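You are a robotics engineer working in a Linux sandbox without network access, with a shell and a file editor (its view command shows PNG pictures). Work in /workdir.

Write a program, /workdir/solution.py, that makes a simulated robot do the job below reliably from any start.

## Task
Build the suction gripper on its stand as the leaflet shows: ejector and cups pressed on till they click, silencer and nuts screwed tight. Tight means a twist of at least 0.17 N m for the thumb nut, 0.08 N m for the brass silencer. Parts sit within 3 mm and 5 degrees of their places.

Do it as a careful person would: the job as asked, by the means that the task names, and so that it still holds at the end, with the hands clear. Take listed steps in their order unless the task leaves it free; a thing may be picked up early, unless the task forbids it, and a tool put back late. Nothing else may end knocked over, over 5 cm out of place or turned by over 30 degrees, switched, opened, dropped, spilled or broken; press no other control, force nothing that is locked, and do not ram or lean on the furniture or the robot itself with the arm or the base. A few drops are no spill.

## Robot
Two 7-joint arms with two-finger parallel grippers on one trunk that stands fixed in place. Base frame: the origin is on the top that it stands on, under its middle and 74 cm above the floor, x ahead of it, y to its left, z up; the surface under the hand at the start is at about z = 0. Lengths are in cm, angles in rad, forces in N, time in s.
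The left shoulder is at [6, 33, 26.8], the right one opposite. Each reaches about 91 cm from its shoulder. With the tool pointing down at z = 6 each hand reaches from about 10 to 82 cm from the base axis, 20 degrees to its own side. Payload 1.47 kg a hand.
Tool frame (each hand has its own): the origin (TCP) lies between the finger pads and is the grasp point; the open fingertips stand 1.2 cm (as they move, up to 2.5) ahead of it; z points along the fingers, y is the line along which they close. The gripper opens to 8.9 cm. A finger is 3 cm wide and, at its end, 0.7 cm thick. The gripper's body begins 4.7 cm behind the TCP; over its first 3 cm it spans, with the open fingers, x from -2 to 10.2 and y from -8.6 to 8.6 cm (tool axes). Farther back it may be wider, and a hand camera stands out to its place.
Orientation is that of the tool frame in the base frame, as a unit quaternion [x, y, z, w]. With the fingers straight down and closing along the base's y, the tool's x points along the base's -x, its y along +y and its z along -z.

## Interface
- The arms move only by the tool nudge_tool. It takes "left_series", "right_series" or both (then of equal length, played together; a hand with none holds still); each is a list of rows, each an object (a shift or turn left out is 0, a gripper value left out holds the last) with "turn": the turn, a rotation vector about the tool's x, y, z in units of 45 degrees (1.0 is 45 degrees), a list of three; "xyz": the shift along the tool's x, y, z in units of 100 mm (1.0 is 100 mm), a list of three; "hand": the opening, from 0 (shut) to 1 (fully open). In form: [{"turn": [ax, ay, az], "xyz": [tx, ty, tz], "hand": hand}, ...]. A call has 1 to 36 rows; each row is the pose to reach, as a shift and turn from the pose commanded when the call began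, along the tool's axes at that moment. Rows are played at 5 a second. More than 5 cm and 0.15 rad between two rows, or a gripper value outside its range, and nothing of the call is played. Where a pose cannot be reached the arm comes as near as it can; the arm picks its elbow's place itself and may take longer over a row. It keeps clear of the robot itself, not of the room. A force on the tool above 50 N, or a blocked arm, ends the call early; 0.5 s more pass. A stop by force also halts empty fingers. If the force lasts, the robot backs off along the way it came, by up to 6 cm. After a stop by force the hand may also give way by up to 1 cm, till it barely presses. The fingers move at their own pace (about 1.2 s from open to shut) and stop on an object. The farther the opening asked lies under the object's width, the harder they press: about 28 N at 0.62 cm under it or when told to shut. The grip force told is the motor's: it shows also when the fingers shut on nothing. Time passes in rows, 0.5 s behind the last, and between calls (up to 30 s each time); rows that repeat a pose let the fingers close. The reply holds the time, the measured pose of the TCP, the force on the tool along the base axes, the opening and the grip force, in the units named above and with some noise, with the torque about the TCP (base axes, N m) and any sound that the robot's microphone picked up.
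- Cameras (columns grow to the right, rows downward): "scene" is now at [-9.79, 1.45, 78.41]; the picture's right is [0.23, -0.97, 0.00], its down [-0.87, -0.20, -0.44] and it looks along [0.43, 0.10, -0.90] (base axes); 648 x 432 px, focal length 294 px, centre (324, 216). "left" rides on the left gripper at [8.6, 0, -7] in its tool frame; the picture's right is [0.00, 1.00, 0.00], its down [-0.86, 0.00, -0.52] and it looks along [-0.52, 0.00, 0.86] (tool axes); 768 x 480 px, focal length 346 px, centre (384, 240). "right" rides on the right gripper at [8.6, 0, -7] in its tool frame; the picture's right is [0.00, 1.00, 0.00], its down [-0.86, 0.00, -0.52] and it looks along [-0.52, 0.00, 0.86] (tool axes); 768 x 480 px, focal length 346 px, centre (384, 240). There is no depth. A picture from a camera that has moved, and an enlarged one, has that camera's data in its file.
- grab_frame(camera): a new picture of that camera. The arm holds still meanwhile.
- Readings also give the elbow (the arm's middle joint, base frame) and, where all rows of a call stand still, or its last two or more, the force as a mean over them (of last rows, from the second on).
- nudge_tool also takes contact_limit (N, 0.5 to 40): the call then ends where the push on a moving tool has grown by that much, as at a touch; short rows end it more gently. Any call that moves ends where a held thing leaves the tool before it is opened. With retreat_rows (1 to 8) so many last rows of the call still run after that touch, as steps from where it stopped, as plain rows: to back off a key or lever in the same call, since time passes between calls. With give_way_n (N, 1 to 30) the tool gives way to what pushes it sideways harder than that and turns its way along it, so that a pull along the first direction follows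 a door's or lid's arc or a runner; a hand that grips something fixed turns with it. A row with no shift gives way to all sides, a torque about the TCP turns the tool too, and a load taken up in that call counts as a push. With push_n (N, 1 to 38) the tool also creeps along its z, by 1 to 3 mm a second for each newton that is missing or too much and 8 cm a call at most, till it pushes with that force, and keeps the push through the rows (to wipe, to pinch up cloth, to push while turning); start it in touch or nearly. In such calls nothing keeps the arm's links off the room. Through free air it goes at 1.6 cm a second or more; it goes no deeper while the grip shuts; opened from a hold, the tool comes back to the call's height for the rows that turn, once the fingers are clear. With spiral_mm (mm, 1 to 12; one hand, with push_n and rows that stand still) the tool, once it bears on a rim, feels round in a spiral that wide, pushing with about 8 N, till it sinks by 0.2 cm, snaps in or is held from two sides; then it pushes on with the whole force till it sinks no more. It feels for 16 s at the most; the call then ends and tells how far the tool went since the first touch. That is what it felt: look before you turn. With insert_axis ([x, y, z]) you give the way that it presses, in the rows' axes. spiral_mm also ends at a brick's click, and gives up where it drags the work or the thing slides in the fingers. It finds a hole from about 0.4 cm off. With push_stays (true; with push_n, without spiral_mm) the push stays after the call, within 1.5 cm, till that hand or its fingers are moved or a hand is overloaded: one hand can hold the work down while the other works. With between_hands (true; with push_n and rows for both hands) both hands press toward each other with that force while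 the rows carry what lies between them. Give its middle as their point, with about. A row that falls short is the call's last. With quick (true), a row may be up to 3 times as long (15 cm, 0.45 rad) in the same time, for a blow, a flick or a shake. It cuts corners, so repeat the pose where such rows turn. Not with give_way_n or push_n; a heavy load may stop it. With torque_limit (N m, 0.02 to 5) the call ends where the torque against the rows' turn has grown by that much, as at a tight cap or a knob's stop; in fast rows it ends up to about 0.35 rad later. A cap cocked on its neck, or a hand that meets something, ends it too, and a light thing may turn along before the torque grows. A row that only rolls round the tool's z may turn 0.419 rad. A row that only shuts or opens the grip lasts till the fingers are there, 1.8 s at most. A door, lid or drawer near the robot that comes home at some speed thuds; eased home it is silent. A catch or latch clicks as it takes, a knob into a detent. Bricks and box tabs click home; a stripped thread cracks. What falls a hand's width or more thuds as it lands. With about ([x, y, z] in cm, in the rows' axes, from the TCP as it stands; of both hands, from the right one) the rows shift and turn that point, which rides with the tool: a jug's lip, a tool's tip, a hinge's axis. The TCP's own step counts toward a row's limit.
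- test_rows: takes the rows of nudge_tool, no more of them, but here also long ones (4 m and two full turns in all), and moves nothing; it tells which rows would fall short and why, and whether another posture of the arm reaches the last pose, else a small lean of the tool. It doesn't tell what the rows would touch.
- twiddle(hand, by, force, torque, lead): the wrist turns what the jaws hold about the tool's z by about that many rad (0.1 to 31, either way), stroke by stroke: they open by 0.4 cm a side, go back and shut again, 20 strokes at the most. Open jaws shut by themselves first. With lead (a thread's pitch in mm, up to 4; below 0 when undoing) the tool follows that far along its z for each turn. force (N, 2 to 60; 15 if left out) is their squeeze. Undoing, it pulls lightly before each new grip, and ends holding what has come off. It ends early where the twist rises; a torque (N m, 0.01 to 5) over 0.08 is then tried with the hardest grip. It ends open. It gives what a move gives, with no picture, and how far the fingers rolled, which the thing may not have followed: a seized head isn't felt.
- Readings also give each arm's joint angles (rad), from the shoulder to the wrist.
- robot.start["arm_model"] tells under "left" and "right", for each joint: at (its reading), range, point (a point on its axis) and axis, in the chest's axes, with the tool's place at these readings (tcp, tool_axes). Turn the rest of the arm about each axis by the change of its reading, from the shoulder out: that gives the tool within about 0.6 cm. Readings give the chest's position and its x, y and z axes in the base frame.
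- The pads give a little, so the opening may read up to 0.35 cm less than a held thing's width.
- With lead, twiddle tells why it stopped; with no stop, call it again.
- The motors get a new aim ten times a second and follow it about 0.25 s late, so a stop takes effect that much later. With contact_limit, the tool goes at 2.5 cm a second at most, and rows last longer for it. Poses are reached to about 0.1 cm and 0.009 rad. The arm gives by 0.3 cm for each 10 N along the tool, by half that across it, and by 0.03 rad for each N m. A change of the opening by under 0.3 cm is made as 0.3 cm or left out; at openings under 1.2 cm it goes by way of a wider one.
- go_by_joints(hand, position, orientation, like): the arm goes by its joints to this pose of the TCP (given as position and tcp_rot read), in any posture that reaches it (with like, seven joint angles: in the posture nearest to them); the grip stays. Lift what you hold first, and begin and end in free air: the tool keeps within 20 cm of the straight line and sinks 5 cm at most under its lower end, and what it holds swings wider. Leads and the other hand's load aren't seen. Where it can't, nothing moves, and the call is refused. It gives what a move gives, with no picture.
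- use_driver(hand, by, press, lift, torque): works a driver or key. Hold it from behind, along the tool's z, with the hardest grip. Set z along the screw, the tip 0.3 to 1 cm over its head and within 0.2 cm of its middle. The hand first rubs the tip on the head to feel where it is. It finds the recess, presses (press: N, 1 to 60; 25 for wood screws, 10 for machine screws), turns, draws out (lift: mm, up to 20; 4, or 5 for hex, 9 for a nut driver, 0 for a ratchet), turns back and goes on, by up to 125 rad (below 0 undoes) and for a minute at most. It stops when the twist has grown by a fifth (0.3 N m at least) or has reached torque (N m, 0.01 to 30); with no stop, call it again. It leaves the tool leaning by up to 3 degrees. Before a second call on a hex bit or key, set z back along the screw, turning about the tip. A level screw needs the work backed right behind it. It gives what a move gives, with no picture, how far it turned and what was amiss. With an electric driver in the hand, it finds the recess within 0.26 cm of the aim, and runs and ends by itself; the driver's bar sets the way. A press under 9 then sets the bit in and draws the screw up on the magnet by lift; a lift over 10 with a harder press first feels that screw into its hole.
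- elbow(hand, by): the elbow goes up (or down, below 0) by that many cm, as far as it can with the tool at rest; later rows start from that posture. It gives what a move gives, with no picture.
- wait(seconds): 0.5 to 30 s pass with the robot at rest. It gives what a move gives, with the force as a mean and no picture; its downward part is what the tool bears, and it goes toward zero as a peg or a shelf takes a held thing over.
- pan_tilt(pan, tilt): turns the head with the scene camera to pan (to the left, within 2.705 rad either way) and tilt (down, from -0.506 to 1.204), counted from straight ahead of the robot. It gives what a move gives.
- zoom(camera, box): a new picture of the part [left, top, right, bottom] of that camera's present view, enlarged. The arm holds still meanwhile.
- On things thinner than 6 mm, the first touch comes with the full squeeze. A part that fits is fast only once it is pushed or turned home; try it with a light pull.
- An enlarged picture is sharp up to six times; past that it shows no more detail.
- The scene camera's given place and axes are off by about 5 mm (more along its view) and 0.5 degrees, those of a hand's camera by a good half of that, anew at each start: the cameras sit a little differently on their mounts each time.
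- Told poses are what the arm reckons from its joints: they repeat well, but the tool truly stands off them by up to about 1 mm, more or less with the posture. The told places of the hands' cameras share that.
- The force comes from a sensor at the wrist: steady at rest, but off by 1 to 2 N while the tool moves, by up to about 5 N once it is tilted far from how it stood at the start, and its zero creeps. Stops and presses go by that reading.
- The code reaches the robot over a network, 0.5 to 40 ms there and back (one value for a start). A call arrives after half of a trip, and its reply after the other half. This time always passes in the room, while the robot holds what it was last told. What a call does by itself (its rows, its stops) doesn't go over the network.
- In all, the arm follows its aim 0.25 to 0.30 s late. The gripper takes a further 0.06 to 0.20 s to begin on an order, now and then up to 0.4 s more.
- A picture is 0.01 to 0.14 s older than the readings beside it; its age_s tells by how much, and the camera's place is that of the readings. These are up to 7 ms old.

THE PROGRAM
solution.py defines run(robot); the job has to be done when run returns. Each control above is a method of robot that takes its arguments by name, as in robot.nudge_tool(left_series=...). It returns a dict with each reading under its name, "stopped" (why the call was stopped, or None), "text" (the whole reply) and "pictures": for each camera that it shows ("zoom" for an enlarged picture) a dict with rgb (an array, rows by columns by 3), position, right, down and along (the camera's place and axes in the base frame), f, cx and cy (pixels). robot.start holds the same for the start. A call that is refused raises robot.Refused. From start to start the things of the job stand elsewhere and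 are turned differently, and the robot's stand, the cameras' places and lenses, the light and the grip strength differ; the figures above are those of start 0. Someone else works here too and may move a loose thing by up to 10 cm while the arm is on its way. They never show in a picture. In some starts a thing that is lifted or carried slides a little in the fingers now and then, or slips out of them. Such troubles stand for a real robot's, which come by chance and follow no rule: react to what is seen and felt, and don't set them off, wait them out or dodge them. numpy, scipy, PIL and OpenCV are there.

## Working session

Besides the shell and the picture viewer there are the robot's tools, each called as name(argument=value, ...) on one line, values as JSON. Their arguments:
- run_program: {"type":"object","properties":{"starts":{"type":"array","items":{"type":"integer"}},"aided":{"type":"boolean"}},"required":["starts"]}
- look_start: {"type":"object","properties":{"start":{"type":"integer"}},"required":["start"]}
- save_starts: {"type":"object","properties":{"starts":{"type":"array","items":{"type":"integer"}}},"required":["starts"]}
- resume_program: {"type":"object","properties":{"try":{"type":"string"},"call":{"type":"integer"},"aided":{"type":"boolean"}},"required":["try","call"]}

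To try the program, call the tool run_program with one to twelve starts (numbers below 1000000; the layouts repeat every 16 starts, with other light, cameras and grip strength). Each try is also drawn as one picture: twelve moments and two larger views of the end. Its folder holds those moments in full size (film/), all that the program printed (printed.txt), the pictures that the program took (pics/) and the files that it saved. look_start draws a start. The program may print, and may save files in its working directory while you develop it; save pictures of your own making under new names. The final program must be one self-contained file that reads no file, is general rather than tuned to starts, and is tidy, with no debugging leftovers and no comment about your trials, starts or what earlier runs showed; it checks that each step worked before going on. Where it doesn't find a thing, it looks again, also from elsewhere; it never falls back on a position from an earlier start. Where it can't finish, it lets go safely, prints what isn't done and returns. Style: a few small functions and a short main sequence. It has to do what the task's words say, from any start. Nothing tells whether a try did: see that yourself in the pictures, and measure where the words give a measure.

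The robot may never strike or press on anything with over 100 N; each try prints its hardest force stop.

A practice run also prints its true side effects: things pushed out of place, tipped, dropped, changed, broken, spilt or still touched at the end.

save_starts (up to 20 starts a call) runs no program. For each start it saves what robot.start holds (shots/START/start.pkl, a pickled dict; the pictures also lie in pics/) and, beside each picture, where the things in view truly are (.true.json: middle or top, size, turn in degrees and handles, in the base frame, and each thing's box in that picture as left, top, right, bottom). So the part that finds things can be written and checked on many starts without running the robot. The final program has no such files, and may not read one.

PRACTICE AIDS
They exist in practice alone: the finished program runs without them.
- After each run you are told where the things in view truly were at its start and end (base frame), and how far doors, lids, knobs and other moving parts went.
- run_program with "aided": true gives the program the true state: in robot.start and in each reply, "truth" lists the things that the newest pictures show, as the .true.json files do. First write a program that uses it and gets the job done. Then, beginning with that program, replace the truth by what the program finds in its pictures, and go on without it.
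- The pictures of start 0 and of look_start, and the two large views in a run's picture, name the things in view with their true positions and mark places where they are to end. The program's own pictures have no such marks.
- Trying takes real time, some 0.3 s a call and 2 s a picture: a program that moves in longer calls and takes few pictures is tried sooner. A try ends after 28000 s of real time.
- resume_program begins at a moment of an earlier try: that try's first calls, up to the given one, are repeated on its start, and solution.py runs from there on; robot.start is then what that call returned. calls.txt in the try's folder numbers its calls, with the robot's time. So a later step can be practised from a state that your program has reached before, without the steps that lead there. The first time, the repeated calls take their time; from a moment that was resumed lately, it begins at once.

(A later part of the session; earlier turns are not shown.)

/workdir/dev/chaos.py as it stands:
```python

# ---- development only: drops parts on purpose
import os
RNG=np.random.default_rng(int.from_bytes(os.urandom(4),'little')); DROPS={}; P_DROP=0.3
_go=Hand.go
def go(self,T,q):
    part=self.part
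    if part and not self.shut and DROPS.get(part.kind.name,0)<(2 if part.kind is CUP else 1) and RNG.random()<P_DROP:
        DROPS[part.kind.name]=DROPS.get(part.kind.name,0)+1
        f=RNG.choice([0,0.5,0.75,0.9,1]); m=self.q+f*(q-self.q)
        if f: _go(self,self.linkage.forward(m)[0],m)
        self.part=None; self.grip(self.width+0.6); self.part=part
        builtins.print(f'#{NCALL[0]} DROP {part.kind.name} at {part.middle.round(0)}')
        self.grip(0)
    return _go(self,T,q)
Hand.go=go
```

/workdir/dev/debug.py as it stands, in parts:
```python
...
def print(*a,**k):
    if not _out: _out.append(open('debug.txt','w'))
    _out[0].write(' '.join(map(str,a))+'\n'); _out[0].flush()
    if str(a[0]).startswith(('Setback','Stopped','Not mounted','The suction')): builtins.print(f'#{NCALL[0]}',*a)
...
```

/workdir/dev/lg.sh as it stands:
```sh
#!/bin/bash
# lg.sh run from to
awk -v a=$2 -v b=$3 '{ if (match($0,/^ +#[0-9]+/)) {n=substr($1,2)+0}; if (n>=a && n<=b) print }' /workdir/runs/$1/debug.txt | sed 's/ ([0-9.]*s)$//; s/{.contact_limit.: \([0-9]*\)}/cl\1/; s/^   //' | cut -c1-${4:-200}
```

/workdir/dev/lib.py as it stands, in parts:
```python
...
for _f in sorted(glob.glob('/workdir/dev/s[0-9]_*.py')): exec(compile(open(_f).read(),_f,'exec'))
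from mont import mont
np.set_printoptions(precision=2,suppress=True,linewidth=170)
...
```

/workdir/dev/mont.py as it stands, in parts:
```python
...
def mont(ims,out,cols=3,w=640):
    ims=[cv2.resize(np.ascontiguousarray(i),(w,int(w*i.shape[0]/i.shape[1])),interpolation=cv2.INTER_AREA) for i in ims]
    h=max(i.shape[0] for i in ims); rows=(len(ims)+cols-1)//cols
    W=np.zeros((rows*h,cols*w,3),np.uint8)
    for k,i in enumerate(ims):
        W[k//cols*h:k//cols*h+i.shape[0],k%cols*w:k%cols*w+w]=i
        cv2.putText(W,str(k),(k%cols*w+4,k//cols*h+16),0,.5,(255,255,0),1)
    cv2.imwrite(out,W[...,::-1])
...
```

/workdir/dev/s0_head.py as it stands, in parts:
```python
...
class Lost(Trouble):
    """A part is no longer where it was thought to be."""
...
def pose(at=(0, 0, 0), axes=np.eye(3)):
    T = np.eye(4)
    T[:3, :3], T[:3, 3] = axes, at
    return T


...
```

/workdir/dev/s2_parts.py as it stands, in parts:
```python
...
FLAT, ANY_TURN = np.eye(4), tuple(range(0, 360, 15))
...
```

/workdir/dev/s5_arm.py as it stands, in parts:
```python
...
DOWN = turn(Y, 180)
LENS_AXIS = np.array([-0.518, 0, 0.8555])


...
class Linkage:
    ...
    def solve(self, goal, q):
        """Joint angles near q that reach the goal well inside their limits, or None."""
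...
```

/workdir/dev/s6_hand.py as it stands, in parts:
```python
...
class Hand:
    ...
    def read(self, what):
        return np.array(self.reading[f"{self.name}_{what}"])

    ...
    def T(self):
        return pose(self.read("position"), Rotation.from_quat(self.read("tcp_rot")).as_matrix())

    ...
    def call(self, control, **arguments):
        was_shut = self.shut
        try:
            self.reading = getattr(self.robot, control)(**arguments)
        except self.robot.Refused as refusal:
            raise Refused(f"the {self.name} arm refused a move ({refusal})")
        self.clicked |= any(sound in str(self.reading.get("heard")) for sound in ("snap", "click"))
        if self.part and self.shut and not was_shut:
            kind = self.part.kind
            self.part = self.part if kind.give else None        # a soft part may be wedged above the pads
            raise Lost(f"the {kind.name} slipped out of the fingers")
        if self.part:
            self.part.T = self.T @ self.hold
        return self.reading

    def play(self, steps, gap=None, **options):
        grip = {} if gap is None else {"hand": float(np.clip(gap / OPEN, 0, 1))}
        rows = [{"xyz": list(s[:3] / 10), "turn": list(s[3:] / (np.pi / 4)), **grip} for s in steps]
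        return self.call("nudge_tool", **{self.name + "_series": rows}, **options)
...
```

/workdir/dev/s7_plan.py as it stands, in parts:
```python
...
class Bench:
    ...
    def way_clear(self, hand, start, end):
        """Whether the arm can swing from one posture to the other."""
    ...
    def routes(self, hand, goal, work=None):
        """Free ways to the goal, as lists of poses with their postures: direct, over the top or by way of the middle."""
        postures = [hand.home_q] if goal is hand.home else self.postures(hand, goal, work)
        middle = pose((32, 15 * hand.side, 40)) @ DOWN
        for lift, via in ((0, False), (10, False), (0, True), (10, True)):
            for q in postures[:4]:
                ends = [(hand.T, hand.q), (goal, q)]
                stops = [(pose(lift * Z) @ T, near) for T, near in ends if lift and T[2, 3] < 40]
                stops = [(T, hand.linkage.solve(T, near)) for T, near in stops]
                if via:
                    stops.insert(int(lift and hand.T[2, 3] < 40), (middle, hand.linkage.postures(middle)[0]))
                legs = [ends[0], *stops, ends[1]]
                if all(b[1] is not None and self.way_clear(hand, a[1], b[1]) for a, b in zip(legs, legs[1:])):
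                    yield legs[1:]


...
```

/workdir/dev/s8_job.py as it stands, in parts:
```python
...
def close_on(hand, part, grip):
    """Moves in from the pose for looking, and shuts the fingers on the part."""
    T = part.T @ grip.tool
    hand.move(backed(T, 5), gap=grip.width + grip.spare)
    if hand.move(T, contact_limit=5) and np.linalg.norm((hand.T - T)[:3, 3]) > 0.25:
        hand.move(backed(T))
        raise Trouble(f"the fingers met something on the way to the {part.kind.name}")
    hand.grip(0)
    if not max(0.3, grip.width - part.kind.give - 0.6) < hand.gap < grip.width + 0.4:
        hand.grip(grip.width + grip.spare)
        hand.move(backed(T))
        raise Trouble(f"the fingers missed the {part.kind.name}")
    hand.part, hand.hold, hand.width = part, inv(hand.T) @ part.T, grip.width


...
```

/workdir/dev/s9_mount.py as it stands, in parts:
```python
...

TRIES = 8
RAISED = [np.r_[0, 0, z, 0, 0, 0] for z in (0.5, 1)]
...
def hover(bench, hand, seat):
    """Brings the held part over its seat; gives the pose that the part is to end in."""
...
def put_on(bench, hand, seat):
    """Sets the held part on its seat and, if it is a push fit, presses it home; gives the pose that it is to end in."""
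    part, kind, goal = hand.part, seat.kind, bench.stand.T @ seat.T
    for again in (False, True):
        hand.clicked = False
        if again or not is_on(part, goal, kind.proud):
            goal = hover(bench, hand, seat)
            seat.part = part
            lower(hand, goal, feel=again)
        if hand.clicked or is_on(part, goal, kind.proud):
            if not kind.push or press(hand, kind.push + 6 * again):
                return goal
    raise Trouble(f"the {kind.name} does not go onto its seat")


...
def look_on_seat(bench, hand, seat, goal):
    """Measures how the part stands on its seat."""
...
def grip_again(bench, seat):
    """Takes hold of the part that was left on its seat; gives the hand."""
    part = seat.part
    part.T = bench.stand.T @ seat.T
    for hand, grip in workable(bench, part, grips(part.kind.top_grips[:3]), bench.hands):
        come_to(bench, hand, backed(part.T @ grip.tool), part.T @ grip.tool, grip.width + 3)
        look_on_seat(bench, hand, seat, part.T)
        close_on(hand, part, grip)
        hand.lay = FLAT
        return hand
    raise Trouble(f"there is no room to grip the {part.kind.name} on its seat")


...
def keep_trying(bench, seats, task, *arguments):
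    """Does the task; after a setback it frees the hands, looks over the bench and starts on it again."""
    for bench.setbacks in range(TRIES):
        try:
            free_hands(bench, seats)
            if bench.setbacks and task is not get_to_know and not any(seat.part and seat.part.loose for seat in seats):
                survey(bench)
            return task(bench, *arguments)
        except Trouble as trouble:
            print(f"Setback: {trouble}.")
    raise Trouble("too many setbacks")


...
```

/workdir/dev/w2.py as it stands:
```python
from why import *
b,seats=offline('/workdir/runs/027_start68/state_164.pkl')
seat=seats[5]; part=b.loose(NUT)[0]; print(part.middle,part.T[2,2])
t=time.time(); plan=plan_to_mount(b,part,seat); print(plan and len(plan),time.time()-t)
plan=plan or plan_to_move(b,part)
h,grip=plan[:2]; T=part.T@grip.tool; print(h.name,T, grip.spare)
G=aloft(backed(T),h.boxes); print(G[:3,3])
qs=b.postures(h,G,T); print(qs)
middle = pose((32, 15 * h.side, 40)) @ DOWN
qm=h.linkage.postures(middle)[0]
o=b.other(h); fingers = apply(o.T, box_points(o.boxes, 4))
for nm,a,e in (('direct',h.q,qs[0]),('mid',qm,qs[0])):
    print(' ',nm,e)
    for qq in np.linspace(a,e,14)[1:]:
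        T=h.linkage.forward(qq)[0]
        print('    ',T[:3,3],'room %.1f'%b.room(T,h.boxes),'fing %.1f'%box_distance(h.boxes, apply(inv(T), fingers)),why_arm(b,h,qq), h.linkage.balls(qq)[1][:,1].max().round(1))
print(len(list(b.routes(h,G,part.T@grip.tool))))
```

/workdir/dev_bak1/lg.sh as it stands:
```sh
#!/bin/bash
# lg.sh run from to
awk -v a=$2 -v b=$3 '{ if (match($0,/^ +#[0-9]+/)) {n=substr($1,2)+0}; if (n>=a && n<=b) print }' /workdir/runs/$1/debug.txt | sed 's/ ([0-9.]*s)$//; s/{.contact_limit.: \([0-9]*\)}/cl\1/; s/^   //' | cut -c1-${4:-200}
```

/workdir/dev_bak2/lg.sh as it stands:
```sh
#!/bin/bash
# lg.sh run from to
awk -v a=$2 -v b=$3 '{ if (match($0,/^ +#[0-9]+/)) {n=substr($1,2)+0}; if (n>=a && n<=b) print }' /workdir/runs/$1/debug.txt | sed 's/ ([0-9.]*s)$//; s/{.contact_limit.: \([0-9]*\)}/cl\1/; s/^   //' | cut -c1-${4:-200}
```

```bash
cd /workdir/dev; cp -r /workdir/dev /workdir/dev_bak3 2>/dev/null; python - <<'EOF'
import re
def sub(f,a,b):
    s=open(f).read(); assert s.count(a)==1,(f,a,s.count(a)); open(f,'w').write(s.replace(a,b))
sub('s6_hand.py','''        if self.part and self.shut and not was_shut:
            kind = self.part.kind
            self.part = self.part if kind.give else None        # a soft part may be wedged above the pads
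            raise Lost(f"the {kind.name} slipped out of the fingers")
        if self.part:
            self.part.T = self.T @ self.hold
        return self.reading
''','''        part = self.part
        if part:
            part.T = self.T @ self.hold
            if self.shut and not was_shut or "left the tool" in str(self.reading["stopped"]):
                part.T = pose(-part.middle[2] * Z) @ part.T
                self.part = part if part.kind.give else None        # a soft part may be wedged above the pads
                raise Lost(f"the {part.kind.name} slipped out of the fingers")
        return self.reading
''')
sub('s7_plan.py','''        """Free ways to the goal, as lists of poses with their postures: direct, over the top or by way of the middle."""
        postures = [hand.home_q] if goal is hand.home else self.postures(hand, goal, work)
        middle = pose((32, 15 * hand.side, 40)) @ DOWN
        for lift, via in ((0, False), (10, False), (0, True), (10, True)):
            for q in postures[:4]:
                ends = [(hand.T, hand.q), (goal, q)]
                stops = [(pose(lift * Z) @ T, near) for T, near in ends if lift and T[2, 3] < 40]
                stops = [(T, hand.linkage.solve(T, near)) for T, near in stops]
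                if via:
                    stops.insert(int(lift and hand.T[2, 3] < 40), (middle, hand.linkage.postures(middle)[0]))
                legs = [ends[0], *stops, ends[1]]
                if all(b[1] is not None and self.way_clear(hand, a[1], b[1]) for a, b in zip(legs, legs[1:])):
                    yield legs[1:]
''','''        """Free ways to the goal, as lists of poses with their postures: direct, over the top or by way of a stop."""
        postures = [hand.home_q] if goal is hand.home else self.postures(hand, goal, work)
        for via, lift, q in product((None, (32, 15 * hand.side, 40), (25, 35 * hand.side, 30)), (0, 10), postures[:4]):
            ends = [(hand.T, hand.q), (goal, q)]
            stops = [(pose(lift * Z) @ T, near) for T, near in ends if lift and T[2, 3] < 40]
            stops = [(T, hand.linkage.solve(T, near)) for T, near in stops]
            if via:
                stops.insert(int(lift and hand.T[2, 3] < 40), (pose(via) @ DOWN, hand.linkage.postures(pose(via) @ DOWN)[0]))
            legs = [ends[0], *stops, ends[1]]
            if all(b[1] is not None and self.way_clear(hand, a[1], b[1]) for a, b in zip(legs, legs[1:])):
                yield legs[1:]
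''')
sub('s8_job.py','max(0.3, grip.width - part.kind.give - 0.6) < hand.gap','max(0.3, 0.7 * grip.width - part.kind.give) < hand.gap')
sub('s9_mount.py','''    part, kind, goal = hand.part, seat.kind, bench.stand.T @ seat.T
    for again''','''    part, kind, goal = hand.part, seat.kind, bench.stand.T @ seat.T
    seat.part = part
    for again''')
sub('s9_mount.py','''            goal = hover(bench, hand, seat)
            seat.part = part
''','''            goal = hover(bench, hand, seat)
''')
sub('s9_mount.py','''        look_on_seat(bench, hand, seat, part.T)
        close_on(hand, part, grip)
        hand.lay = FLAT
''','''        look_on_seat(bench, hand, seat, part.T)
        seat.part, hand.lay = None, FLAT
        close_on(hand, part, grip)
''')
sub('s9_mount.py','"""Takes hold of the part that was left on its seat; gives the hand."""','"""Takes hold of the part that may have been left on its seat; gives the hand."""')
sub('s9_mount.py','''        except Trouble as trouble:
            print(f"Setback''','''        except (Trouble, ValueError, cv2.error) as trouble:
            print(f"Setback''')
sub('s9_mount.py','TRIES = 8','TRIES = 10')
sub('s5_arm.py','LENS_AXIS = np.array([-0.518, 0, 0.8555])\n','')
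EOF
sed -i 's/^from mont import mont/from mont import mont\nLENS_AXIS = np.array([-0.518, 0, 0.8555])/' lib.py
cat >> w2.py <<'EOF'
for hh in b.hands: print(hh.linkage.postures(pose((25, 35 * hh.side, 30)) @ DOWN))
for r in b.routes(h,G,part.T@grip.tool): print([l[0][:3,3] for l in r])
EOF
OMP_NUM_THREADS=1 timeout 500 python w2.py | tail -6
```

```text
     [-0.22 49.87 18.88] room 3.0 fing 101.6 [] 56.6
     [-2.72 47.04 17.34] room 3.0 fing 99.4 [] 51.7
1
[array([-0.76, -1.14,  0.34,  2.57,  0.31,  1.68,  2.57]), array([-0.45, -1.07,  0.19,  2.58,  0.17,  1.62,  2.79]), array([ 0.6 , -1.16, -0.37,  2.57, -0.34,  1.7 , -2.74]), array([-0.29, -1.05,  0.1 ,  2.59,  0.09,  1.6 ,  2.9 ]), array([ 0.37, -1.09, -0.26,  2.58, -0.23,  1.64, -2.9 ])]
[array([-0.76, -1.14,  0.34,  2.57,  0.31,  1.68,  2.57]), array([-0.45, -1.07,  0.19,  2.58,  0.17,  1.62,  2.79]), array([ 0.61, -1.16, -0.37,  2.57, -0.34,  1.7 , -2.74]), array([-0.29, -1.05,  0.1 ,  2.59,  0.09,  1.6 ,  2.9 ]), array([ 0.38, -1.09, -0.26,  2.58, -0.23,  1.64, -2.9 ])]
[array([25., 35., 30.]), array([-2.73, 47.04, 27.34]), array([-2.73, 47.04, 17.34])]
```

```bash
cd /workdir/dev; python - <<'EOF'
def sub(f,a,b):
    s=open(f).read(); assert s.count(a)==1,(f,a,s.count(a)); open(f,'w').write(s.replace(a,b))
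sub('s6_hand.py','''                part.T = pose(-part.middle[2] * Z) @ part.T
''','''                self.part, part.T = None, pose(-part.middle[2] * Z) @ part.T
                self.grip(0)
''')
EOF
cat s[0-9]_*.py debug.py chaos.py > ../solution.py; python -m pyflakes ../solution.py | head
```

```text
python3.13: No module named pyflakes
```

run_program(starts=[74,75,76,77,78,79,80,81])

```text
start 74: the program ran to its end; ended at 1373 s after 373 calls; force stops 0; side effects: none; picture: runs/030_start74/film.png
truly, at the start (base frame, cm): cup arm middle [30.7, 13.1, 2.6], turned -116.0 degrees; cup arm middle [14.9, 9.7, 2.6], turned -43.0 degrees; thumb nut middle [45.4, 13.9, 0.8], turned 89.0 degrees; suction cup middle [34.5, 5.7, 2.1], turned -38.0 degrees; suction cup middle [43.4, 7.5, 1.1], turned 124.0 degrees; thumb nut middle [43.7, 21.3, 0.8], turned -119.0 degrees; suction cup middle [12.4, -10.2, 1.1], turned -125.0 degrees; suction cup middle [25.5, -4.0, 2.1], turned -60.0 degrees; vacuum ejector middle [51.8, -27.5, 1.1], turned 94.0 degrees; brass silencer middle [48.1, -3.6, 0.8], turned -87.0 degrees; leaflet middle [62.8, -0.2, 13.3], turned -88.0 degrees; cup holder middle [32.0, -22.5, 0.7], turned -90.0 degrees
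truly, at the end (base frame, cm): cup arm middle [30.0, 6.4, 8.7], turned -90.0 degrees; cup arm middle [29.9, -6.4, 8.7], turned -90.0 degrees; thumb nut middle [30.0, 6.4, 8.3], turned -139.0 degrees; suction cup middle [24.9, -6.4, 11.7], turned -56.0 degrees; suction cup middle [35.0, 6.4, 11.7], turned 109.0 degrees; thumb nut middle [30.0, -6.4, 8.3], turned -166.0 degrees; suction cup middle [25.0, 6.4, 11.7], turned -80.0 degrees; suction cup middle [34.9, -6.4, 11.7], turned -108.0 degrees; vacuum ejector middle [30.0, 0.0, 7.6], turned -90.0 degrees; brass silencer middle [31.3, 0.0, 9.7], turned -41.0 degrees
#104 DROP silencer at [34. -1. 31.]
#106 Setback: the silencer slipped out of the fingers.
#173 DROP cup arm at [25. -3. 20.]
#175 Setback: the cup arm slipped out of the fingers.
#178 Setback: the cup arm is not on its seat.
#252 DROP thumb nut at [45. 14. 16.]
#254 Setback: the thumb nut slipped out of the fingers.
#257 Setback: the thumb nut is not on its seat.
#373 The suction gripper is built.

start 75: the program ran to its end; ended at 1921 s after 556 calls; force stops 0; side effects: none; picture: runs/030_start75/film.png
truly, at the start (base frame, cm): cup arm middle [32.3, 8.0, 2.6], turned 121.0 degrees; cup arm middle [22.9, -10.3, 2.6], turned -167.0 degrees; thumb nut middle [26.6, 17.5, 0.8], turned -158.0 degrees; suction cup middle [23.2, -31.4, 1.1], turned 116.0 degrees; suction cup middle [41.0, -9.5, 1.1], turned -49.0 degrees; thumb nut middle [18.6, 12.9, 0.8], turned -150.0 degrees; suction cup middle [13.7, 2.8, 1.1], turned -32.0 degrees; suction cup middle [30.8, -23.2, 1.9], turned 7.0 degrees; vacuum ejector middle [35.3, -40.8, 1.2], turned -56.0 degrees; brass silencer middle [39.1, -14.7, 0.8], turned -71.0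 degrees; leaflet middle [55.8, 7.1, 13.3], turned -85.0 degrees; cup holder middle [35.4, -29.8, 0.7], turned -72.0 degrees
truly, at the end (base frame, cm): cup arm middle [30.0, 1.4, 8.7], turned 90.0 degrees; cup arm middle [30.0, -11.4, 8.7], turned -90.0 degrees; thumb nut middle [30.0, -11.4, 8.3], turned 176.0 degrees; suction cup middle [25.0, -11.4, 11.7], turned 147.0 degrees; suction cup middle [35.0, -11.4, 11.7], turned 74.0 degrees; thumb nut middle [30.0, 1.4, 8.3], turned -148.0 degrees; suction cup middle [35.0, 1.4, 11.7], turned -21.0 degrees; suction cup middle [25.0, 1.4, 11.7], turned 165.0 degrees; vacuum ejector middle [30.0, -5.0, 7.6], turned -90.0 degrees; brass silencer middle [31.3, -5.0, 9.7], turned 50.0 degrees
#46 DROP cup arm at [36.  8. 29.]
#48 Setback: the cup arm slipped out of the fingers.
#96 Setback: the fingers missed the silencer.
#126 DROP silencer at [25.  1. 27.]
#128 Setback: the silencer slipped out of the fingers.
#144 Setback: the silencer slipped out of the fingers.
#223 Setback: the cup arm cannot be brought to its seat.
#267 Setback: the cup arm slipped out of the fingers.
#270 Setback: the cup arm is not on its seat.
#322 DROP thumb nut at [30.  1. 16.]
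#324 Setback: the thumb nut slipped out of the fingers.
#367 DROP suction cup at [36. -2. 18.]
#369 Setback: the suction cup slipped out of the fingers.
#379 Setback: the suction cup is not on its seat.
#408 DROP suction cup at [35.  1. 17.]
#410 Setback: the suction cup slipped out of the fingers.
#544 The suction gripper is built.

start 76: the program ran to its end; ended at 1964 s after 612 calls; force stops 0; side effects: none; picture: runs/030_start76/film.png
truly, at the start (base frame, cm): cup arm middle [20.9, 8.8, 2.6], turned -11.0 degrees; cup arm middle [49.9, 33.6, 2.6], turned 75.0 degrees; thumb nut middle [40.3, 30.2, 0.8], turned -157.0 degrees; suction cup middle [29.7, -5.8, 1.1], turned -120.0 degrees; suction cup middle [33.0, 16.7, 1.1], turned -9.0 degrees; thumb nut middle [34.3, 29.1, 0.8], turned -60.0 degrees; suction cup middle [26.4, -26.7, 1.1], turned -84.0 degrees; suction cup middle [50.3, -26.2, 1.1], turned -26.0 degrees; vacuum ejector middle [20.8, -15.5, 1.1], turned 124.0 degrees; brass silencer middle [47.5, 0.4, 0.8], turned -149.0 degrees; cup holder middle [37.0, -17.5, 0.7], turned -90.0 degrees; leaflet middle [65.8, 4.9, 13.3], turned -86.0 degrees
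truly, at the end (base frame, cm): cup arm middle [35.0, 11.4, 8.7], turned 90.0 degrees; cup arm middle [35.0, -1.4, 8.8], turned -90.0 degrees; thumb nut middle [35.0, 11.4, 8.3], turned -178.0 degrees; suction cup middle [29.8, -3.8, 1.1], turned 179.0 degrees; suction cup middle [33.0, 16.7, 1.1], turned -9.0 degrees; thumb nut middle [35.1, -20.8, 1.8], turned 73.0 degrees; suction cup middle [26.4, -26.7, 1.1], turned -84.0 degrees; suction cup middle [50.3, -26.2, 1.1], turned -26.0 degrees; vacuum ejector middle [35.0, 5.0, 7.6], turned -90.0 degrees; brass silencer middle [36.3, 5.0, 9.7], turned -12.0 degrees
#46 Setback: the ejector slipped out of the fingers.
#73 DROP ejector at [34.  1. 31.]
#75 Setback: the ejector slipped out of the fingers.
#78 Setback: the ejector is not on its seat.
#142 DROP silencer at [34. -1. 31.]
#144 Setback: the silencer slipped out of the fingers.
#200 DROP cup arm at [28.  9. 18.]
#202 Setback: the cup arm slipped out of the fingers.
#205 Setback: the cup arm is not on its seat.
#221 Setback: the cup arm slipped out of the fingers.
#237 Setback: the cup arm slipped out of the fingers.
#270 Setback: the cup arm slipped out of the fingers.
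#273 Setback: the cup arm is not on its seat.
#298 Setback: the fingers met something on the way to the cup arm.
#352 Setback: the thumb nut slipped out of the fingers.
#355 Setback: the thumb nut is not on its seat.
#389 DROP thumb nut at [36.  2. 17.]
#391 Setback: the thumb nut slipped out of the fingers.
#394 Setback: the thumb nut is not on its seat.
#423 Setback: the thumb nut is gone.
#452 Setback: the left arm has no free way.
#480 Setback: the thumb nut is gone.
#514 Setback: the thumb nut is gone.
#546 Setback: the thumb nut is gone.
#577 Setback: the thumb nut is gone.
#609 Setback: the thumb nut is gone.
#611 Setback: the left arm has no free way.
#611 Stopped: too many setbacks.
#611 Not mounted: thumb nut, suction cup, suction cup, suction cup, suction cup

start 77: the program ran to its end; ended at 1424 s after 416 calls; force stops 0; side effects: none; picture: runs/030_start77/film.png
truly, at the start (base frame, cm): cup arm middle [7.4, 16.2, 2.6], turned -21.0 degrees; cup arm middle [37.5, 40.1, 2.6], turned -70.0 degrees; thumb nut middle [44.4, 11.4, 0.8], turned 45.0 degrees; suction cup middle [40.8, -2.6, 1.1], turned -79.0 degrees; suction cup middle [12.6, -18.6, 1.1], turned 69.0 degrees; thumb nut middle [41.5, 4.0, 0.8], turned -45.0 degrees; suction cup middle [33.7, -10.4, 1.9], turned 143.0 degrees; suction cup middle [20.3, 9.4, 1.1], turned -162.0 degrees; vacuum ejector middle [27.1, -12.4, 1.6], turned -169.0 degrees; brass silencer middle [14.5, -11.5, 0.8], turned 153.0 degrees; leaflet middle [62.8, 19.2, 13.3], turned -84.0 degrees; cup holder middle [38.3, -15.1, 0.7], turned -79.0 degrees
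truly, at the end (base frame, cm): cup arm middle [30.0, 16.4, 8.7], turned -90.0 degrees; cup arm middle [29.9, 3.6, 8.7], turned 90.0 degrees; thumb nut middle [30.0, 3.6, 8.3], turned 73.0 degrees; suction cup middle [25.0, 16.4, 11.7], turned -123.0 degrees; suction cup middle [24.9, 3.6, 11.7], turned 63.0 degrees; thumb nut middle [30.0, 16.4, 8.3], turned -123.0 degrees; suction cup middle [34.9, 3.6, 11.7], turned 105.0 degrees; suction cup middle [35.0, 16.4, 11.7], turned -151.0 degrees; vacuum ejector middle [30.0, 10.0, 7.6], turned -90.0 degrees; brass silencer middle [31.3, 10.0, 9.7], turned 111.0 degrees
#87 DROP silencer at [32.  9. 19.]
#89 Setback: the silencer slipped out of the fingers.
#93 Setback: the silencer is not on its seat.
#137 Setback: the cup arm slipped out of the fingers.
#209 DROP thumb nut at [33.  4. 17.]
#211 Setback: the thumb nut slipped out of the fingers.
#214 Setback: the thumb nut is not on its seat.
#279 DROP suction cup at [29. -1. 19.]
#281 Setback: the suction cup slipped out of the fingers.
#306 DROP suction cup at [32.  0. 29.]
#308 Setback: the suction cup slipped out of the fingers.
#378 Setback: the suction cup sits askew in the fingers.
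#410 The suction gripper is built.

start 78: the program ran to its end; ended at 1334 s after 376 calls; force stops 0; side effects: none; picture: runs/030_start78/film.png
truly, at the start (base frame, cm): cup arm middle [33.9, 23.5, 2.6], turned -87.0 degrees; cup arm middle [38.8, 18.4, 2.6], turned 97.0 degrees; thumb nut middle [22.6, -2.6, 0.8], turned 150.0 degrees; suction cup middle [23.6, -7.6, 1.1], turned 174.0 degrees; suction cup middle [27.7, 6.9, 1.1], turned -131.0 degrees; thumb nut middle [50.5, 4.3, 0.8], turned 59.0 degrees; suction cup middle [41.1, -22.8, 1.9], turned -58.0 degrees; suction cup middle [49.2, -22.5, 1.1], turned -140.0 degrees; vacuum ejector middle [14.3, -10.6, 1.1], turned 168.0 degrees; brass silencer middle [34.5, 7.6, 0.8], turned -41.0 degrees; cup holder middle [36.7, -26.9, 0.7], turned -89.0 degrees; leaflet middle [67.2, -1.2, 13.3], turned -82.0 degrees
truly, at the end (base frame, cm): cup arm middle [35.0, -11.4, 8.7], turned -90.0 degrees; cup arm middle [35.0, 1.4, 8.7], turned 90.0 degrees; thumb nut middle [35.0, -11.4, 8.3], turned 31.0 degrees; suction cup middle [40.0, 1.4, 11.7], turned 177.0 degrees; suction cup middle [30.0, 1.4, 11.7], turned -176.0 degrees; thumb nut middle [35.0, 1.4, 8.3], turned 62.0 degrees; suction cup middle [40.0, -11.4, 11.7], turned -13.0 degrees; suction cup middle [30.0, -11.4, 11.7], turned 133.0 degrees; vacuum ejector middle [35.0, -5.0, 7.6], turned -90.0 degrees; brass silencer middle [36.3, -5.0, 9.7], turned 160.0 degrees
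#57 DROP ejector at [34.  1. 31.]
#59 Setback: the ejector slipped out of the fingers.
#62 Setback: the ejector is not on its seat.
#123 DROP silencer at [34. -2. 23.]
#125 Setback: the silencer slipped out of the fingers.
#129 Setback: the silencer is not on its seat.
#206 DROP thumb nut at [23. -3. 16.]
#208 Setback: the thumb nut slipped out of the fingers.
#211 Setback: the thumb nut is not on its seat.
#329 DROP suction cup at [ 39. -14.  19.]
#331 Setback: the suction cup slipped out of the fingers.
#340 Setback: the suction cup is not on its seat.
#376 The suction gripper is built.

start 79: the program ran to its end; ended at 1147 s after 397 calls; force stops 0; side effects: none; picture: runs/030_start79/film.png
truly, at the start (base frame, cm): cup arm middle [39.3, 13.6, 2.6], turned -82.0 degrees; cup arm middle [49.6, 27.9, 2.6], turned -179.0 degrees; thumb nut middle [26.7, 11.3, 0.8], turned 14.0 degrees; suction cup middle [50.3, -9.5, 1.1], turned 25.0 degrees; suction cup middle [49.6, -1.2, 1.1], turned -81.0 degrees; thumb nut middle [44.5, 27.1, 0.8], turned 135.0 degrees; suction cup middle [24.5, -8.9, 1.1], turned 155.0 degrees; suction cup middle [43.1, -6.5, 1.1], turned 128.0 degrees; vacuum ejector middle [46.8, -31.6, 1.5], turned -1.0 degrees; brass silencer middle [34.9, -42.3, 0.8], turned -56.0 degrees; cup holder middle [36.1, -25.1, 0.7], turned -91.0 degrees; leaflet middle [66.3, -2.3, 13.3], turned -93.0 degrees
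truly, at the end (base frame, cm): cup arm middle [35.0, 6.4, 8.8], turned -90.0 degrees; cup arm middle [56.6, -0.1, 2.4], turned -3.0 degrees; thumb nut middle [26.7, 11.3, 0.8], turned 14.0 degrees; suction cup middle [50.3, -9.5, 1.1], turned 25.0 degrees; suction cup middle [51.2, -0.7, 1.0], turned -79.0 degrees; thumb nut middle [44.5, 27.1, 0.8], turned 135.0 degrees; suction cup middle [24.5, -8.9, 1.1], turned 155.0 degrees; suction cup middle [43.1, -6.5, 1.1], turned 128.0 degrees; vacuum ejector middle [35.0, 0.0, 7.6], turned -90.0 degrees; brass silencer middle [36.3, 0.0, 9.7], turned -140.0 degrees
#44 Setback: the ejector slipped out of the fingers.
#60 Setback: the ejector slipped out of the fingers.
#64 Setback: the ejector is not on its seat.
#113 DROP silencer at [36.  0. 18.]
#115 Setback: the silencer slipped out of the fingers.
#118 Setback: the silencer is not on its seat.
#133 Setback: the silencer slipped out of the fingers.
#198 DROP cup arm at [42.  1. 18.]
#200 Setback: the cup arm slipped out of the fingers.
#203 Setback: the cup arm is not on its seat.
#229 Setback: no cup arm is to be seen.
#253 Setback: no cup arm is to be seen.
#277 Setback: no cup arm is to be seen.
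#301 Setback: no cup arm is to be seen.
#325 Setback: no cup arm is to be seen.
#349 Setback: no cup arm is to be seen.
#373 Setback: no cup arm is to be seen.
#397 Setback: no cup arm is to be seen.
#397 Stopped: too many setbacks.
#397 Not mounted: cup arm, thumb nut, thumb nut, suction cup, suction cup, suction cup, suction cup

start 80: the program ran to its end; ended at 2374 s after 726 calls; force stops 0; side effects: none; picture: runs/030_start80/film.png
truly, at the start (base frame, cm): cup arm middle [37.7, 8.7, 2.6], turned -132.0 degrees; cup arm middle [24.1, 31.0, 2.6], turned -68.0 degrees; thumb nut middle [33.5, 27.9, 0.8], turned -10.0 degrees; suction cup middle [32.0, -13.0, 1.9], turned -66.0 degrees; suction cup middle [10.5, 15.3, 1.1], turned 26.0 degrees; thumb nut middle [41.3, 31.3, 0.8], turned -90.0 degrees; suction cup middle [28.8, 2.4, 1.1], turned 91.0 degrees; suction cup middle [42.5, -3.6, 1.1], turned -107.0 degrees; vacuum ejector middle [13.1, 5.8, 1.1], turned -116.0 degrees; brass silencer middle [25.0, -22.9, 0.8], turned 144.0 degrees; cup holder middle [27.0, -7.5, 0.7], turned -90.0 degrees; leaflet middle [57.2, 23.6, 13.3], turned -82.0 degrees
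truly, at the end (base frame, cm): cup arm middle [25.0, 21.4, 8.7], turned 90.0 degrees; cup arm middle [25.1, 8.6, 8.7], turned -90.0 degrees; thumb nut middle [25.0, 21.4, 8.3], turned 100.0 degrees; suction cup middle [20.0, 21.4, 11.7], turned 69.0 degrees; suction cup middle [9.5, 26.1, 1.0], turned 37.0 degrees; thumb nut middle [25.0, 8.6, 8.3], turned -176.0 degrees; suction cup middle [30.0, 21.4, 11.7], turned 137.0 degrees; suction cup middle [30.1, 8.6, 11.7], turned -16.0 degrees; vacuum ejector middle [25.0, 15.0, 7.6], turned -90.0 degrees; brass silencer middle [26.3, 15.0, 9.7], turned 51.0 degrees
#91 DROP silencer at [32.  7. 26.]
#93 Setback: the silencer slipped out of the fingers.
#97 Setback: the silencer is not on its seat.
#179 DROP cup arm at [ 45. -27.  21.]
#181 Setback: the cup arm slipped out of the fingers.
#227 DROP thumb nut at [30. 25. 16.]
#229 Setback: the thumb nut slipped out of the fingers.
#232 Setback: the thumb nut is not on its seat.
#309 DROP suction cup at [15. 19. 17.]
#311 Setback: the suction cup slipped out of the fingers.
#319 Setback: the suction cup is not on its seat.
#337 DROP suction cup at [20. 21. 17.]
#339 Setback: the suction cup slipped out of the fingers.
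#347 Setback: the suction cup is not on its seat.
#387 Setback: there is no room to pick up the suction cup.
#395 Setback: there is no room to pick up the suction cup.
#419 Setback: there is no room to pick up the suction cup.
#444 Setback: there is no room to pick up the suction cup.
#501 Setback: there is no room to pick up the suction cup.
#526 Setback: there is no room to pick up the suction cup.
#551 Setback: there is no room to pick up the suction cup.
#576 Setback: there is no room to pick up the suction cup.
#601 Setback: there is no room to pick up the suction cup.
#626 Setback: there is no room to pick up the suction cup.
#651 Setback: there is no room to pick up the suction cup.
#676 Setback: there is no room to pick up the suction cup.
#701 Setback: there is no room to pick up the suction cup.
#726 Setback: there is no room to pick up the suction cup.
#726 Stopped: too many setbacks.
#726 Not mounted: suction cup

start 81: the program ran to its end; ended at 1503 s after 413 calls; force stops 0; side effects: none; picture: runs/030_start81/film.png
truly, at the start (base frame, cm): cup arm middle [43.8, -5.7, 2.6], turned 2.0 degrees; cup arm middle [24.0, 13.3, 2.6], turned -170.0 degrees; thumb nut middle [45.6, 15.1, 0.8], turned 72.0 degrees; suction cup middle [22.2, -6.9, 1.1], turned 110.0 degrees; suction cup middle [43.0, 5.8, 1.1], turned -15.0 degrees; thumb nut middle [40.0, 22.4, 0.8], turned -94.0 degrees; suction cup middle [25.5, -2.5, 1.1], turned -68.0 degrees; suction cup middle [34.7, -36.6, 1.9], turned -120.0 degrees; vacuum ejector middle [47.1, -24.4, 1.1], turned -23.0 degrees; brass silencer middle [29.8, -15.4, 0.8], turned -150.0 degrees; cup holder middle [29.9, -31.5, 0.7], turned -83.0 degrees; leaflet middle [69.6, -1.2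, 13.3], turned -90.0 degrees
truly, at the end (base frame, cm): cup arm middle [35.0, 1.4, 8.7], turned -90.0 degrees; cup arm middle [34.9, -11.4, 8.7], turned -90.0 degrees; thumb nut middle [35.0, 1.4, 8.3], turned 60.0 degrees; suction cup middle [40.0, 1.4, 11.7], turned 123.0 degrees; suction cup middle [39.9, -11.4, 11.7], turned 46.0 degrees; thumb nut middle [35.0, -11.4, 8.3], turned 167.0 degrees; suction cup middle [30.0, 1.4, 11.7], turned 107.0 degrees; suction cup middle [29.9, -11.4, 11.7], turned -76.0 degrees; vacuum ejector middle [35.0, -5.0, 7.6], turned -90.0 degrees; brass silencer middle [36.3, -5.0, 9.7], turned 153.0 degrees
#45 DROP ejector at [38. -4. 27.]
#47 Setback: the ejector slipped out of the fingers.
#110 DROP silencer at [34.  1. 31.]
#112 Setback: the silencer slipped out of the fingers.
#115 Setback: the silencer is not on its seat.
#142 Setback: the fingers missed the silencer.
#274 DROP suction cup at [40.  1. 17.]
#276 Setback: the suction cup slipped out of the fingers.
#285 Setback: the suction cup is not on its seat.
#320 DROP suction cup at [32.  9. 17.]
#322 Setback: the suction cup slipped out of the fingers.
#401 The suction gripper is built.
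```

```bash
cd /workdir/dev; ./lg.sh 030_start76 385 490 230 | grep -v "go_by\|find: holder\|find: suction"
```

```text
#385 1301s nudge l cl5 p[34.57, 27.38, 3.22] F[-0.1, 0.2, 0.8] gap 3.96/0.0  
#386 1303s nudge l  p[34.57, 27.38, 3.22] F[0.0, 0.1, 0.9] gap 2.32/27.6  
#387 1306s nudge l  p[34.56, 27.34, 18.75] F[0.0, 0.1, 0.8] gap 2.32/27.9  
#389 1310s nudge l  p[36.3, 1.95, 19.65] F[0.0, 0.3, 0.7] gap 3.0/0.1  heard: thud, thud
#390 1311s nudge l  p[36.3, 1.95, 19.64] F[-0.1, 0.3, 0.8] gap 0.0/22.0  
#391 1312s nudge l  p[36.3, 1.95, 19.64] F[0.0, 0.3, 0.7] gap 0.0/21.6  
Setback: the thumb nut slipped out of the fingers.
#393 1315s nudge l cl8 p[34.98, -1.49, 17.77] F[0.2, 0.5, 0.9] gap 5.36/0.1  
look_on_seat TROUBLE the thumb nut is not on its seat
Setback: the thumb nut is not on its seat.
find: thumb nut 3.3 [34.  12.   1.2] t90; 2.4 [58.1 25.   1.2] t90; 2.0 [37.3 12.   1.2] t90
#403 1343s nudge l cl8 p[35.02, 4.0, 24.01] F[0.0, 0.1, 0.9] gap 8.83/0.1  
#406 1347s nudge l cl8 p[33.93, 5.01, 28.0] F[0.1, 0.3, 0.9] gap 8.83/0.1  
#409 1351s nudge l cl8 p[34.96, 5.99, 24.04] F[0.0, 0.2, 1.0] gap 8.83/0.2  
#412 1358s nudge l cl8 p[30.99, 4.91, 33.94] F[0.1, 0.3, 0.9] gap 8.83/0.1  
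find: thumb nut 0.2 [28.2 17.2  1.2] t90; 0.2 [41.6 17.3  1.2] t90
find: thumb nut 6.8 [-6.4 49.4  0.7] t0; 6.4 [-6.3 59.2  0.7] t0; 6.3 [-6.3 57.2  0.7] t0
#422 1411s nudge l cl8 p[-8.67, 49.36, 10.03] F[0.1, 1.0, 0.6] gap 5.45/0.0  
find: thumb nut 
look_at TROUBLE the thumb nut is gone
Setback: the thumb nut is gone.
#424 1413s nudge l  p[-10.51, 49.35, 16.75] F[0.2, 1.0, 0.5] gap 5.45/0.1  
#425 1414s nudge l  p[-10.51, 49.32, 18.03] F[0.1, 1.1, 0.7] gap 5.45/0.1  
find: thumb nut 3.6 [33.9 12.   1.3] t90; 2.3 [57.6 25.1  0.7] t0
#436 1447s nudge l cl8 p[34.91, 3.94, 24.0] F[0.1, 0.2, 0.6] gap 8.83/0.0  
#439 1450s nudge l cl8 p[33.92, 4.91, 27.99] F[0.1, 0.3, 0.7] gap 8.83/0.0  
#442 1454s nudge l cl8 p[34.91, 5.93, 23.99] F[0.2, 0.2, 0.6] gap 8.83/0.1  
#445 1462s nudge l cl8 p[30.94, 4.91, 34.01] F[0.0, 0.2, 0.8] gap 8.83/0.0  
find: thumb nut 0.2 [41.7 17.3  1.2] t90; 0.1 [28.3 17.2  1.2] t90; 0.1 [37.6 12.4  1.2] t90
find: thumb nut 7.0 [-6.3 49.4  0.7] t0; 6.4 [-6.3 59.   0.7] t0; 6.2 [-6.3 56.2  0.7] t0
Setback: the left arm has no free way.
find: thumb nut 3.1 [34.7 12.1  1.2] t90; 2.6 [57.8 24.9  1.2] t90; 2.1 [37.1 12.1  1.2] t90
#460 1518s nudge l cl8 p[35.04, 4.01, 23.99] F[0.3, 0.4, 1.0] gap 8.83/0.0  
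#463 1522s nudge l cl8 p[33.9, 4.98, 28.01] F[0.2, 0.4, 0.9] gap 8.83/0.1  
#466 1526s nudge l cl8 p[34.92, 6.0, 23.93] F[0.1, 0.3, 1.0] gap 8.83/0.1  
#469 1533s nudge l cl8 p[30.86, 4.9, 33.97] F[0.3, 0.2, 0.9] gap 8.83/0.0  
find: thumb nut 0.3 [41.6 17.2  1.2] t90; 0.1 [28.3 16.8  1.2] t90
find: thumb nut 6.8 [-6.3 49.4  0.8] t0; 6.4 [-6.3 59.2  0.7] t0; 6.2 [-6.3 56.2  0.7] t0
#479 1580s nudge l cl8 p[-6.93, 56.95, 9.72] F[0.3, 0.5, 1.2] gap 5.36/0.1  
find: thumb nut 
look_at TROUBLE the thumb nut is gone
Setback: the thumb nut is gone.
#481 1582s nudge l  p[-7.36, 55.23, 16.52] F[0.3, 0.4, 0.9] gap 5.36/0.1  
#482 1584s nudge l  p[-7.41, 55.18, 18.1] F[0.3, 0.3, 1.1] gap 5.36/0.0  
find: thumb nut 3.6 [56.7 25.4  1.2] t90; 3.3 [34.5 12.1  1.2] t90; 2.8 [37.  12.1  1.2] t90
```

View /workdir/runs/030_start76/film.png

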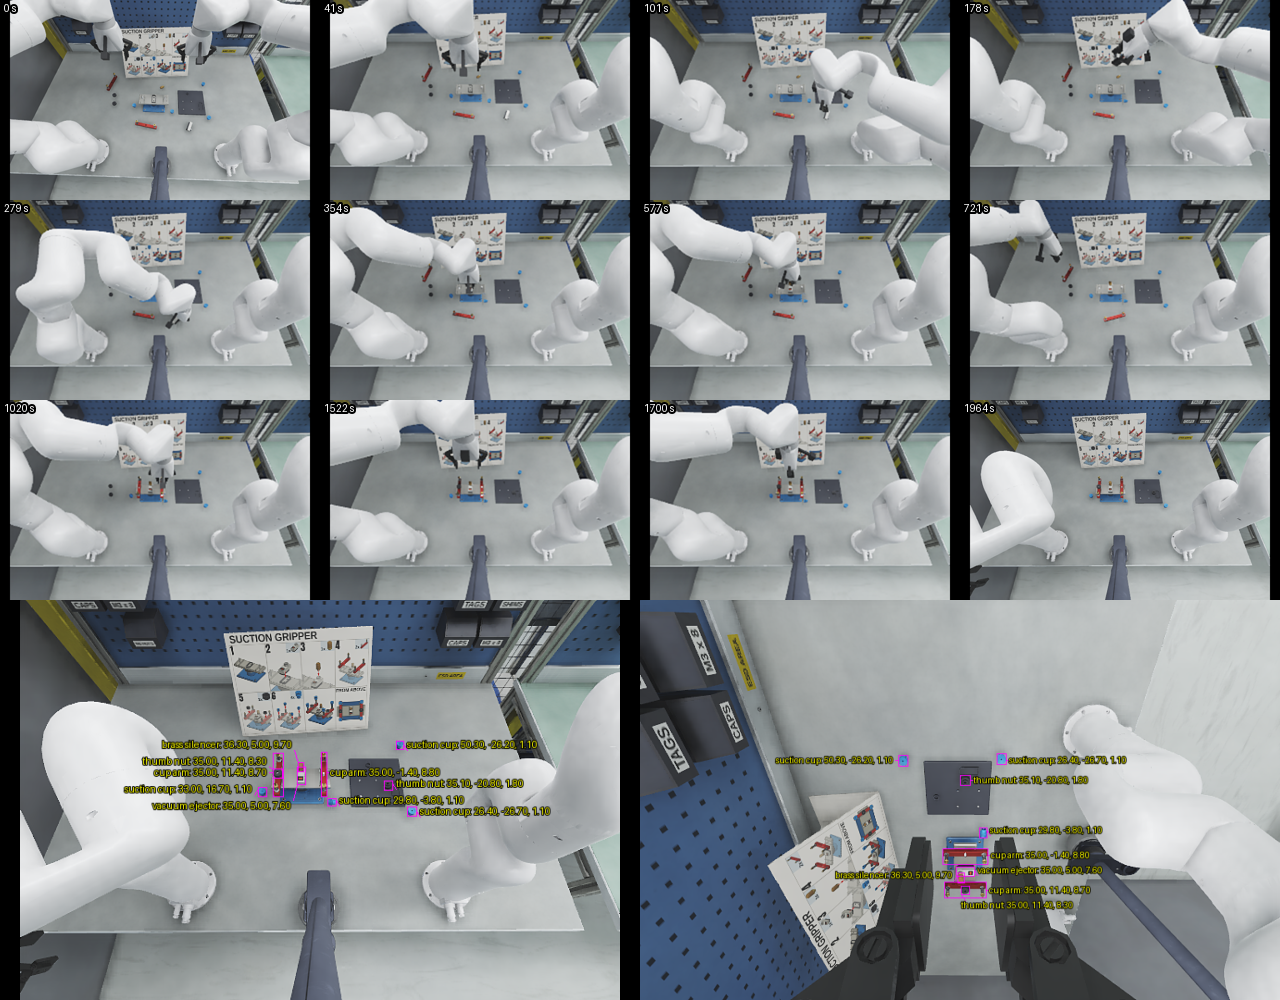

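```bash
cd /workdir/dev; ./lg.sh 030_start79 196 230 230 | grep -v "go_by\|find: holder\|find: suction"; cat mont.py; python - <<'EOF'
import pickle
for r,a,b in (('030_start76',394,422),('030_start79',203,230),('030_start80',347,396)):
    L=pickle.load(open(f'/workdir/runs/{r}/log.pkl','rb'))
    print(r,[(i,p['hand'],p['call']) for i,p in enumerate(L) if a<=p['call']<=b])
EOF
```

```text
#196 612s nudge l  p[49.74, 28.07, 18.64] F[0.3, -0.5, -0.8] gap 1.6/28.1  
#198 617s nudge l  p[41.73, 1.25, 18.69] F[0.3, -0.5, 0.4] gap 2.24/0.0  heard: thud
#199 619s nudge l  p[41.73, 1.26, 18.68] F[0.6, -0.4, 0.5] gap 0.0/20.5  
#200 620s nudge l  p[41.73, 1.26, 18.68] F[0.5, -0.6, 0.3] gap 0.0/20.5  
Setback: the cup arm slipped out of the fingers.
#202 624s nudge l cl8 p[35.11, -6.34, 16.3] F[0.4, -0.7, 0.0] gap 4.6/0.1  
look_on_seat TROUBLE the cup arm is not on its seat
Setback: the cup arm is not on its seat.
#204 625s nudge l  p[35.14, -6.37, 17.84] F[0.4, -0.7, -0.1] gap 4.6/0.1  
find: cup arm 1.9 [56.9  0.   0.7] t92
find: thumb nut 10.0 [44.4 27.3  0.7] t0; 8.4 [26.8 11.4  0.7] t0; 3.2 [61.1 18.8  1.2] t90
#213 657s nudge l cl8 p[35.11, -0.99, 23.96] F[0.5, -0.3, -0.1] gap 8.88/0.0  
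#216 661s nudge l cl8 p[33.99, 0.07, 27.99] F[0.3, -0.7, 0.2] gap 8.88/0.1  
#219 664s nudge l cl8 p[35.08, 1.0, 24.05] F[0.2, -0.6, 0.1] gap 8.88/0.0  
#222 672s nudge l cl8 p[31.09, 0.03, 33.99] F[0.2, -0.5, 0.1] gap 8.88/0.1  
find: cup arm 0.2 [35.9 12.6  0.7] t92; 0.1 [61.   3.4  0.7] t92; 0.0 [60.6 -2.1  0.7] t92
find: cup arm 1.6 [57.4 -0.1  0.7] t94; 0.3 [56.3  2.   0.8] t92; -0.1 [ 62.  -15.9   0.7] t92
Setback: no cup arm is to be seen.
find: cup arm 1.9 [56.9  0.1  0.7] t92; 0.0 [54.5 -6.7  0.7] t92
find: thumb nut 10.0 [44.4 27.3  0.7] t0; 8.4 [26.8 11.4  0.7] t0; 2.9 [36.4  7.2  1.4] t90
import sys,pickle,numpy as np,cv2
def mont(ims,out,cols=3,w=640):
    ims=[cv2.resize(np.ascontiguousarray(i),(w,int(w*i.shape[0]/i.shape[1])),interpolation=cv2.INTER_AREA) for i in ims]
    h=max(i.shape[0] for i in ims); rows=(len(ims)+cols-1)//cols
    W=np.zeros((rows*h,cols*w,3),np.uint8)
    for k,i in enumerate(ims):
        W[k//cols*h:k//cols*h+i.shape[0],k%cols*w:k%cols*w+w]=i
        cv2.putText(W,str(k),(k%cols*w+4,k//cols*h+16),0,.5,(255,255,0),1)
    cv2.imwrite(out,W[...,::-1])
if __name__=='__main__':
    L=pickle.load(open(sys.argv[1],'rb'))
    idx=eval(sys.argv[2]) if len(sys.argv)>2 else range(len(L))
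    mont([L[i]['rgb'] for i in idx],'pics/m.png',int(sys.argv[3]) if len(sys.argv)>3 else 3,int(sys.argv[4]) if len(sys.argv)>4 else 640)
030_start76 [(111, 'left', 394), (112, 'scene', 396), (113, 'scene', 397), (114, 'scene', 398), (115, 'left', 399), (116, 'right', 400), (117, 'scene', 401), (118, 'left', 404), (119, 'left', 407), (120, 'left', 410), (121, 'left', 413), (122, 'scene', 415), (123, 'scene', 416), (124, 'scene', 417), (125, 'left', 418), (126, 'right', 419)]
030_start79 [(59, 'left', 203), (60, 'scene', 206), (61, 'scene', 207), (62, 'scene', 208), (63, 'left', 209), (64, 'right', 210), (65, 'scene', 211), (66, 'left', 214), (67, 'left', 217), (68, 'left', 220), (69, 'left', 223), (70, 'scene', 225), (71, 'scene', 226), (72, 'scene', 227), (73, 'left', 228), (74, 'right', 229), (75, 'scene', 230)]
030_start80 [(78, 'right', 347), (79, 'scene', 350), (80, 'scene', 351), (81, 'scene', 352), (82, 'left', 353), (83, 'right', 354), (84, 'scene', 355), (85, 'left', 358), (86, 'right', 373), (87, 'right', 380), (88, 'right', 387), (89, 'scene', 390), (90, 'scene', 391), (91, 'scene', 392), (92, 'left', 393), (93, 'right', 394), (94, 'scene', 395), (95, 'scene', 396)]
```

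```bash
cd /workdir/dev; python - <<'EOF'
import pickle
from mont import mont
A=pickle.load(open('/workdir/runs/030_start76/log.pkl','rb')); B=pickle.load(open('/workdir/runs/030_start79/log.pkl','rb')); C=pickle.load(open('/workdir/runs/030_start80/log.pkl','rb'))
mont([A[112]['rgb'],A[116]['rgb'],B[61]['rgb'],B[64]['rgb'],C[81]['rgb'],C[82]['rgb']],'pics/m.png',2,760)
EOF
```

```text
(no output)
```

View /workdir/dev/pics/m.png

```text
The path /workdir/dev/pics/m.png does not exist. Please provide a valid path.
```

```bash
cd /workdir/dev; ls -d pics /workdir/pics; ls /workdir/dev | head -80; grep -n "m.png" *.py | head
```

```text
/workdir/pics
base.py
c0.py
c1.py
c10.py
c2.py
c3.py
c4.py
c5.py
c6.py
c7.py
c8.py
c9.py
calib.py
chaos.py
debug.py
e1.py
e2.py
e3.py
e4.py
e5.py
ff.py
h1.py
h2.py
h3.py
h4.py
lg.sh
lib.py
m1.py
models0.py
mont.py
mounts.pkl
odd.py
ortho.py
s0_head.py
s1_mesh.py
s2_parts.py
s3_view.py
s4_find.py
s5_arm.py
s6_hand.py
s7_plan.py
s8_job.py
s9_mount.py
stand.pkl
stand1.pkl
t1.py
t2.py
t3.py
t4.py
t5.py
t6.py
t7.py
t8.py
t8b.py
t9.py
w1.py
w2.py
why.py
x1.py
x2.py
x3.py
xa.py
xb.py
xc.py
xd.py
c1.py:9:mont([draw(V[i],S,T) for i in (0,3,6,7,12,13)],'pics/m.png',3,640)
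c10.py:9:mont(ims[::2]+ims[1::2],'/workdir/pics/m.png',3,648)
c2.py:13:mont([draw(V[i],S,T) for i in (0,3,4,5,7,11)],'pics/m.png',3,640)
c3.py:23:mont(ims,'pics/m.png',3,640)
c4.py:18:mont(ims,'pics/m.png',3,640)
c5.py:20:mont(ims[2:],'/workdir/pics/m.png',3,640)
ff.py:20:cv2.imwrite('/workdir/pics/m.png',out[...,::-1])
mont.py:13:    mont([L[i]['rgb'] for i in idx],'pics/m.png',int(sys.argv[3]) if len(sys.argv)>3 else 3,int(sys.argv[4]) if len(sys.argv)>4 else 640)ls: cannot access 'pics': No such file or directory
```

```bash
cd /workdir/dev; python - <<'EOF'
import pickle
from mont import mont
A=pickle.load(open('/workdir/runs/030_start76/log.pkl','rb')); B=pickle.load(open('/workdir/runs/030_start79/log.pkl','rb')); C=pickle.load(open('/workdir/runs/030_start80/log.pkl','rb'))
mont([A[112]['rgb'],A[116]['rgb'],B[61]['rgb'],B[64]['rgb'],C[81]['rgb'],C[82]['rgb']],'/workdir/pics/m.png',2,760)
EOF
```

```text
(no output)
```

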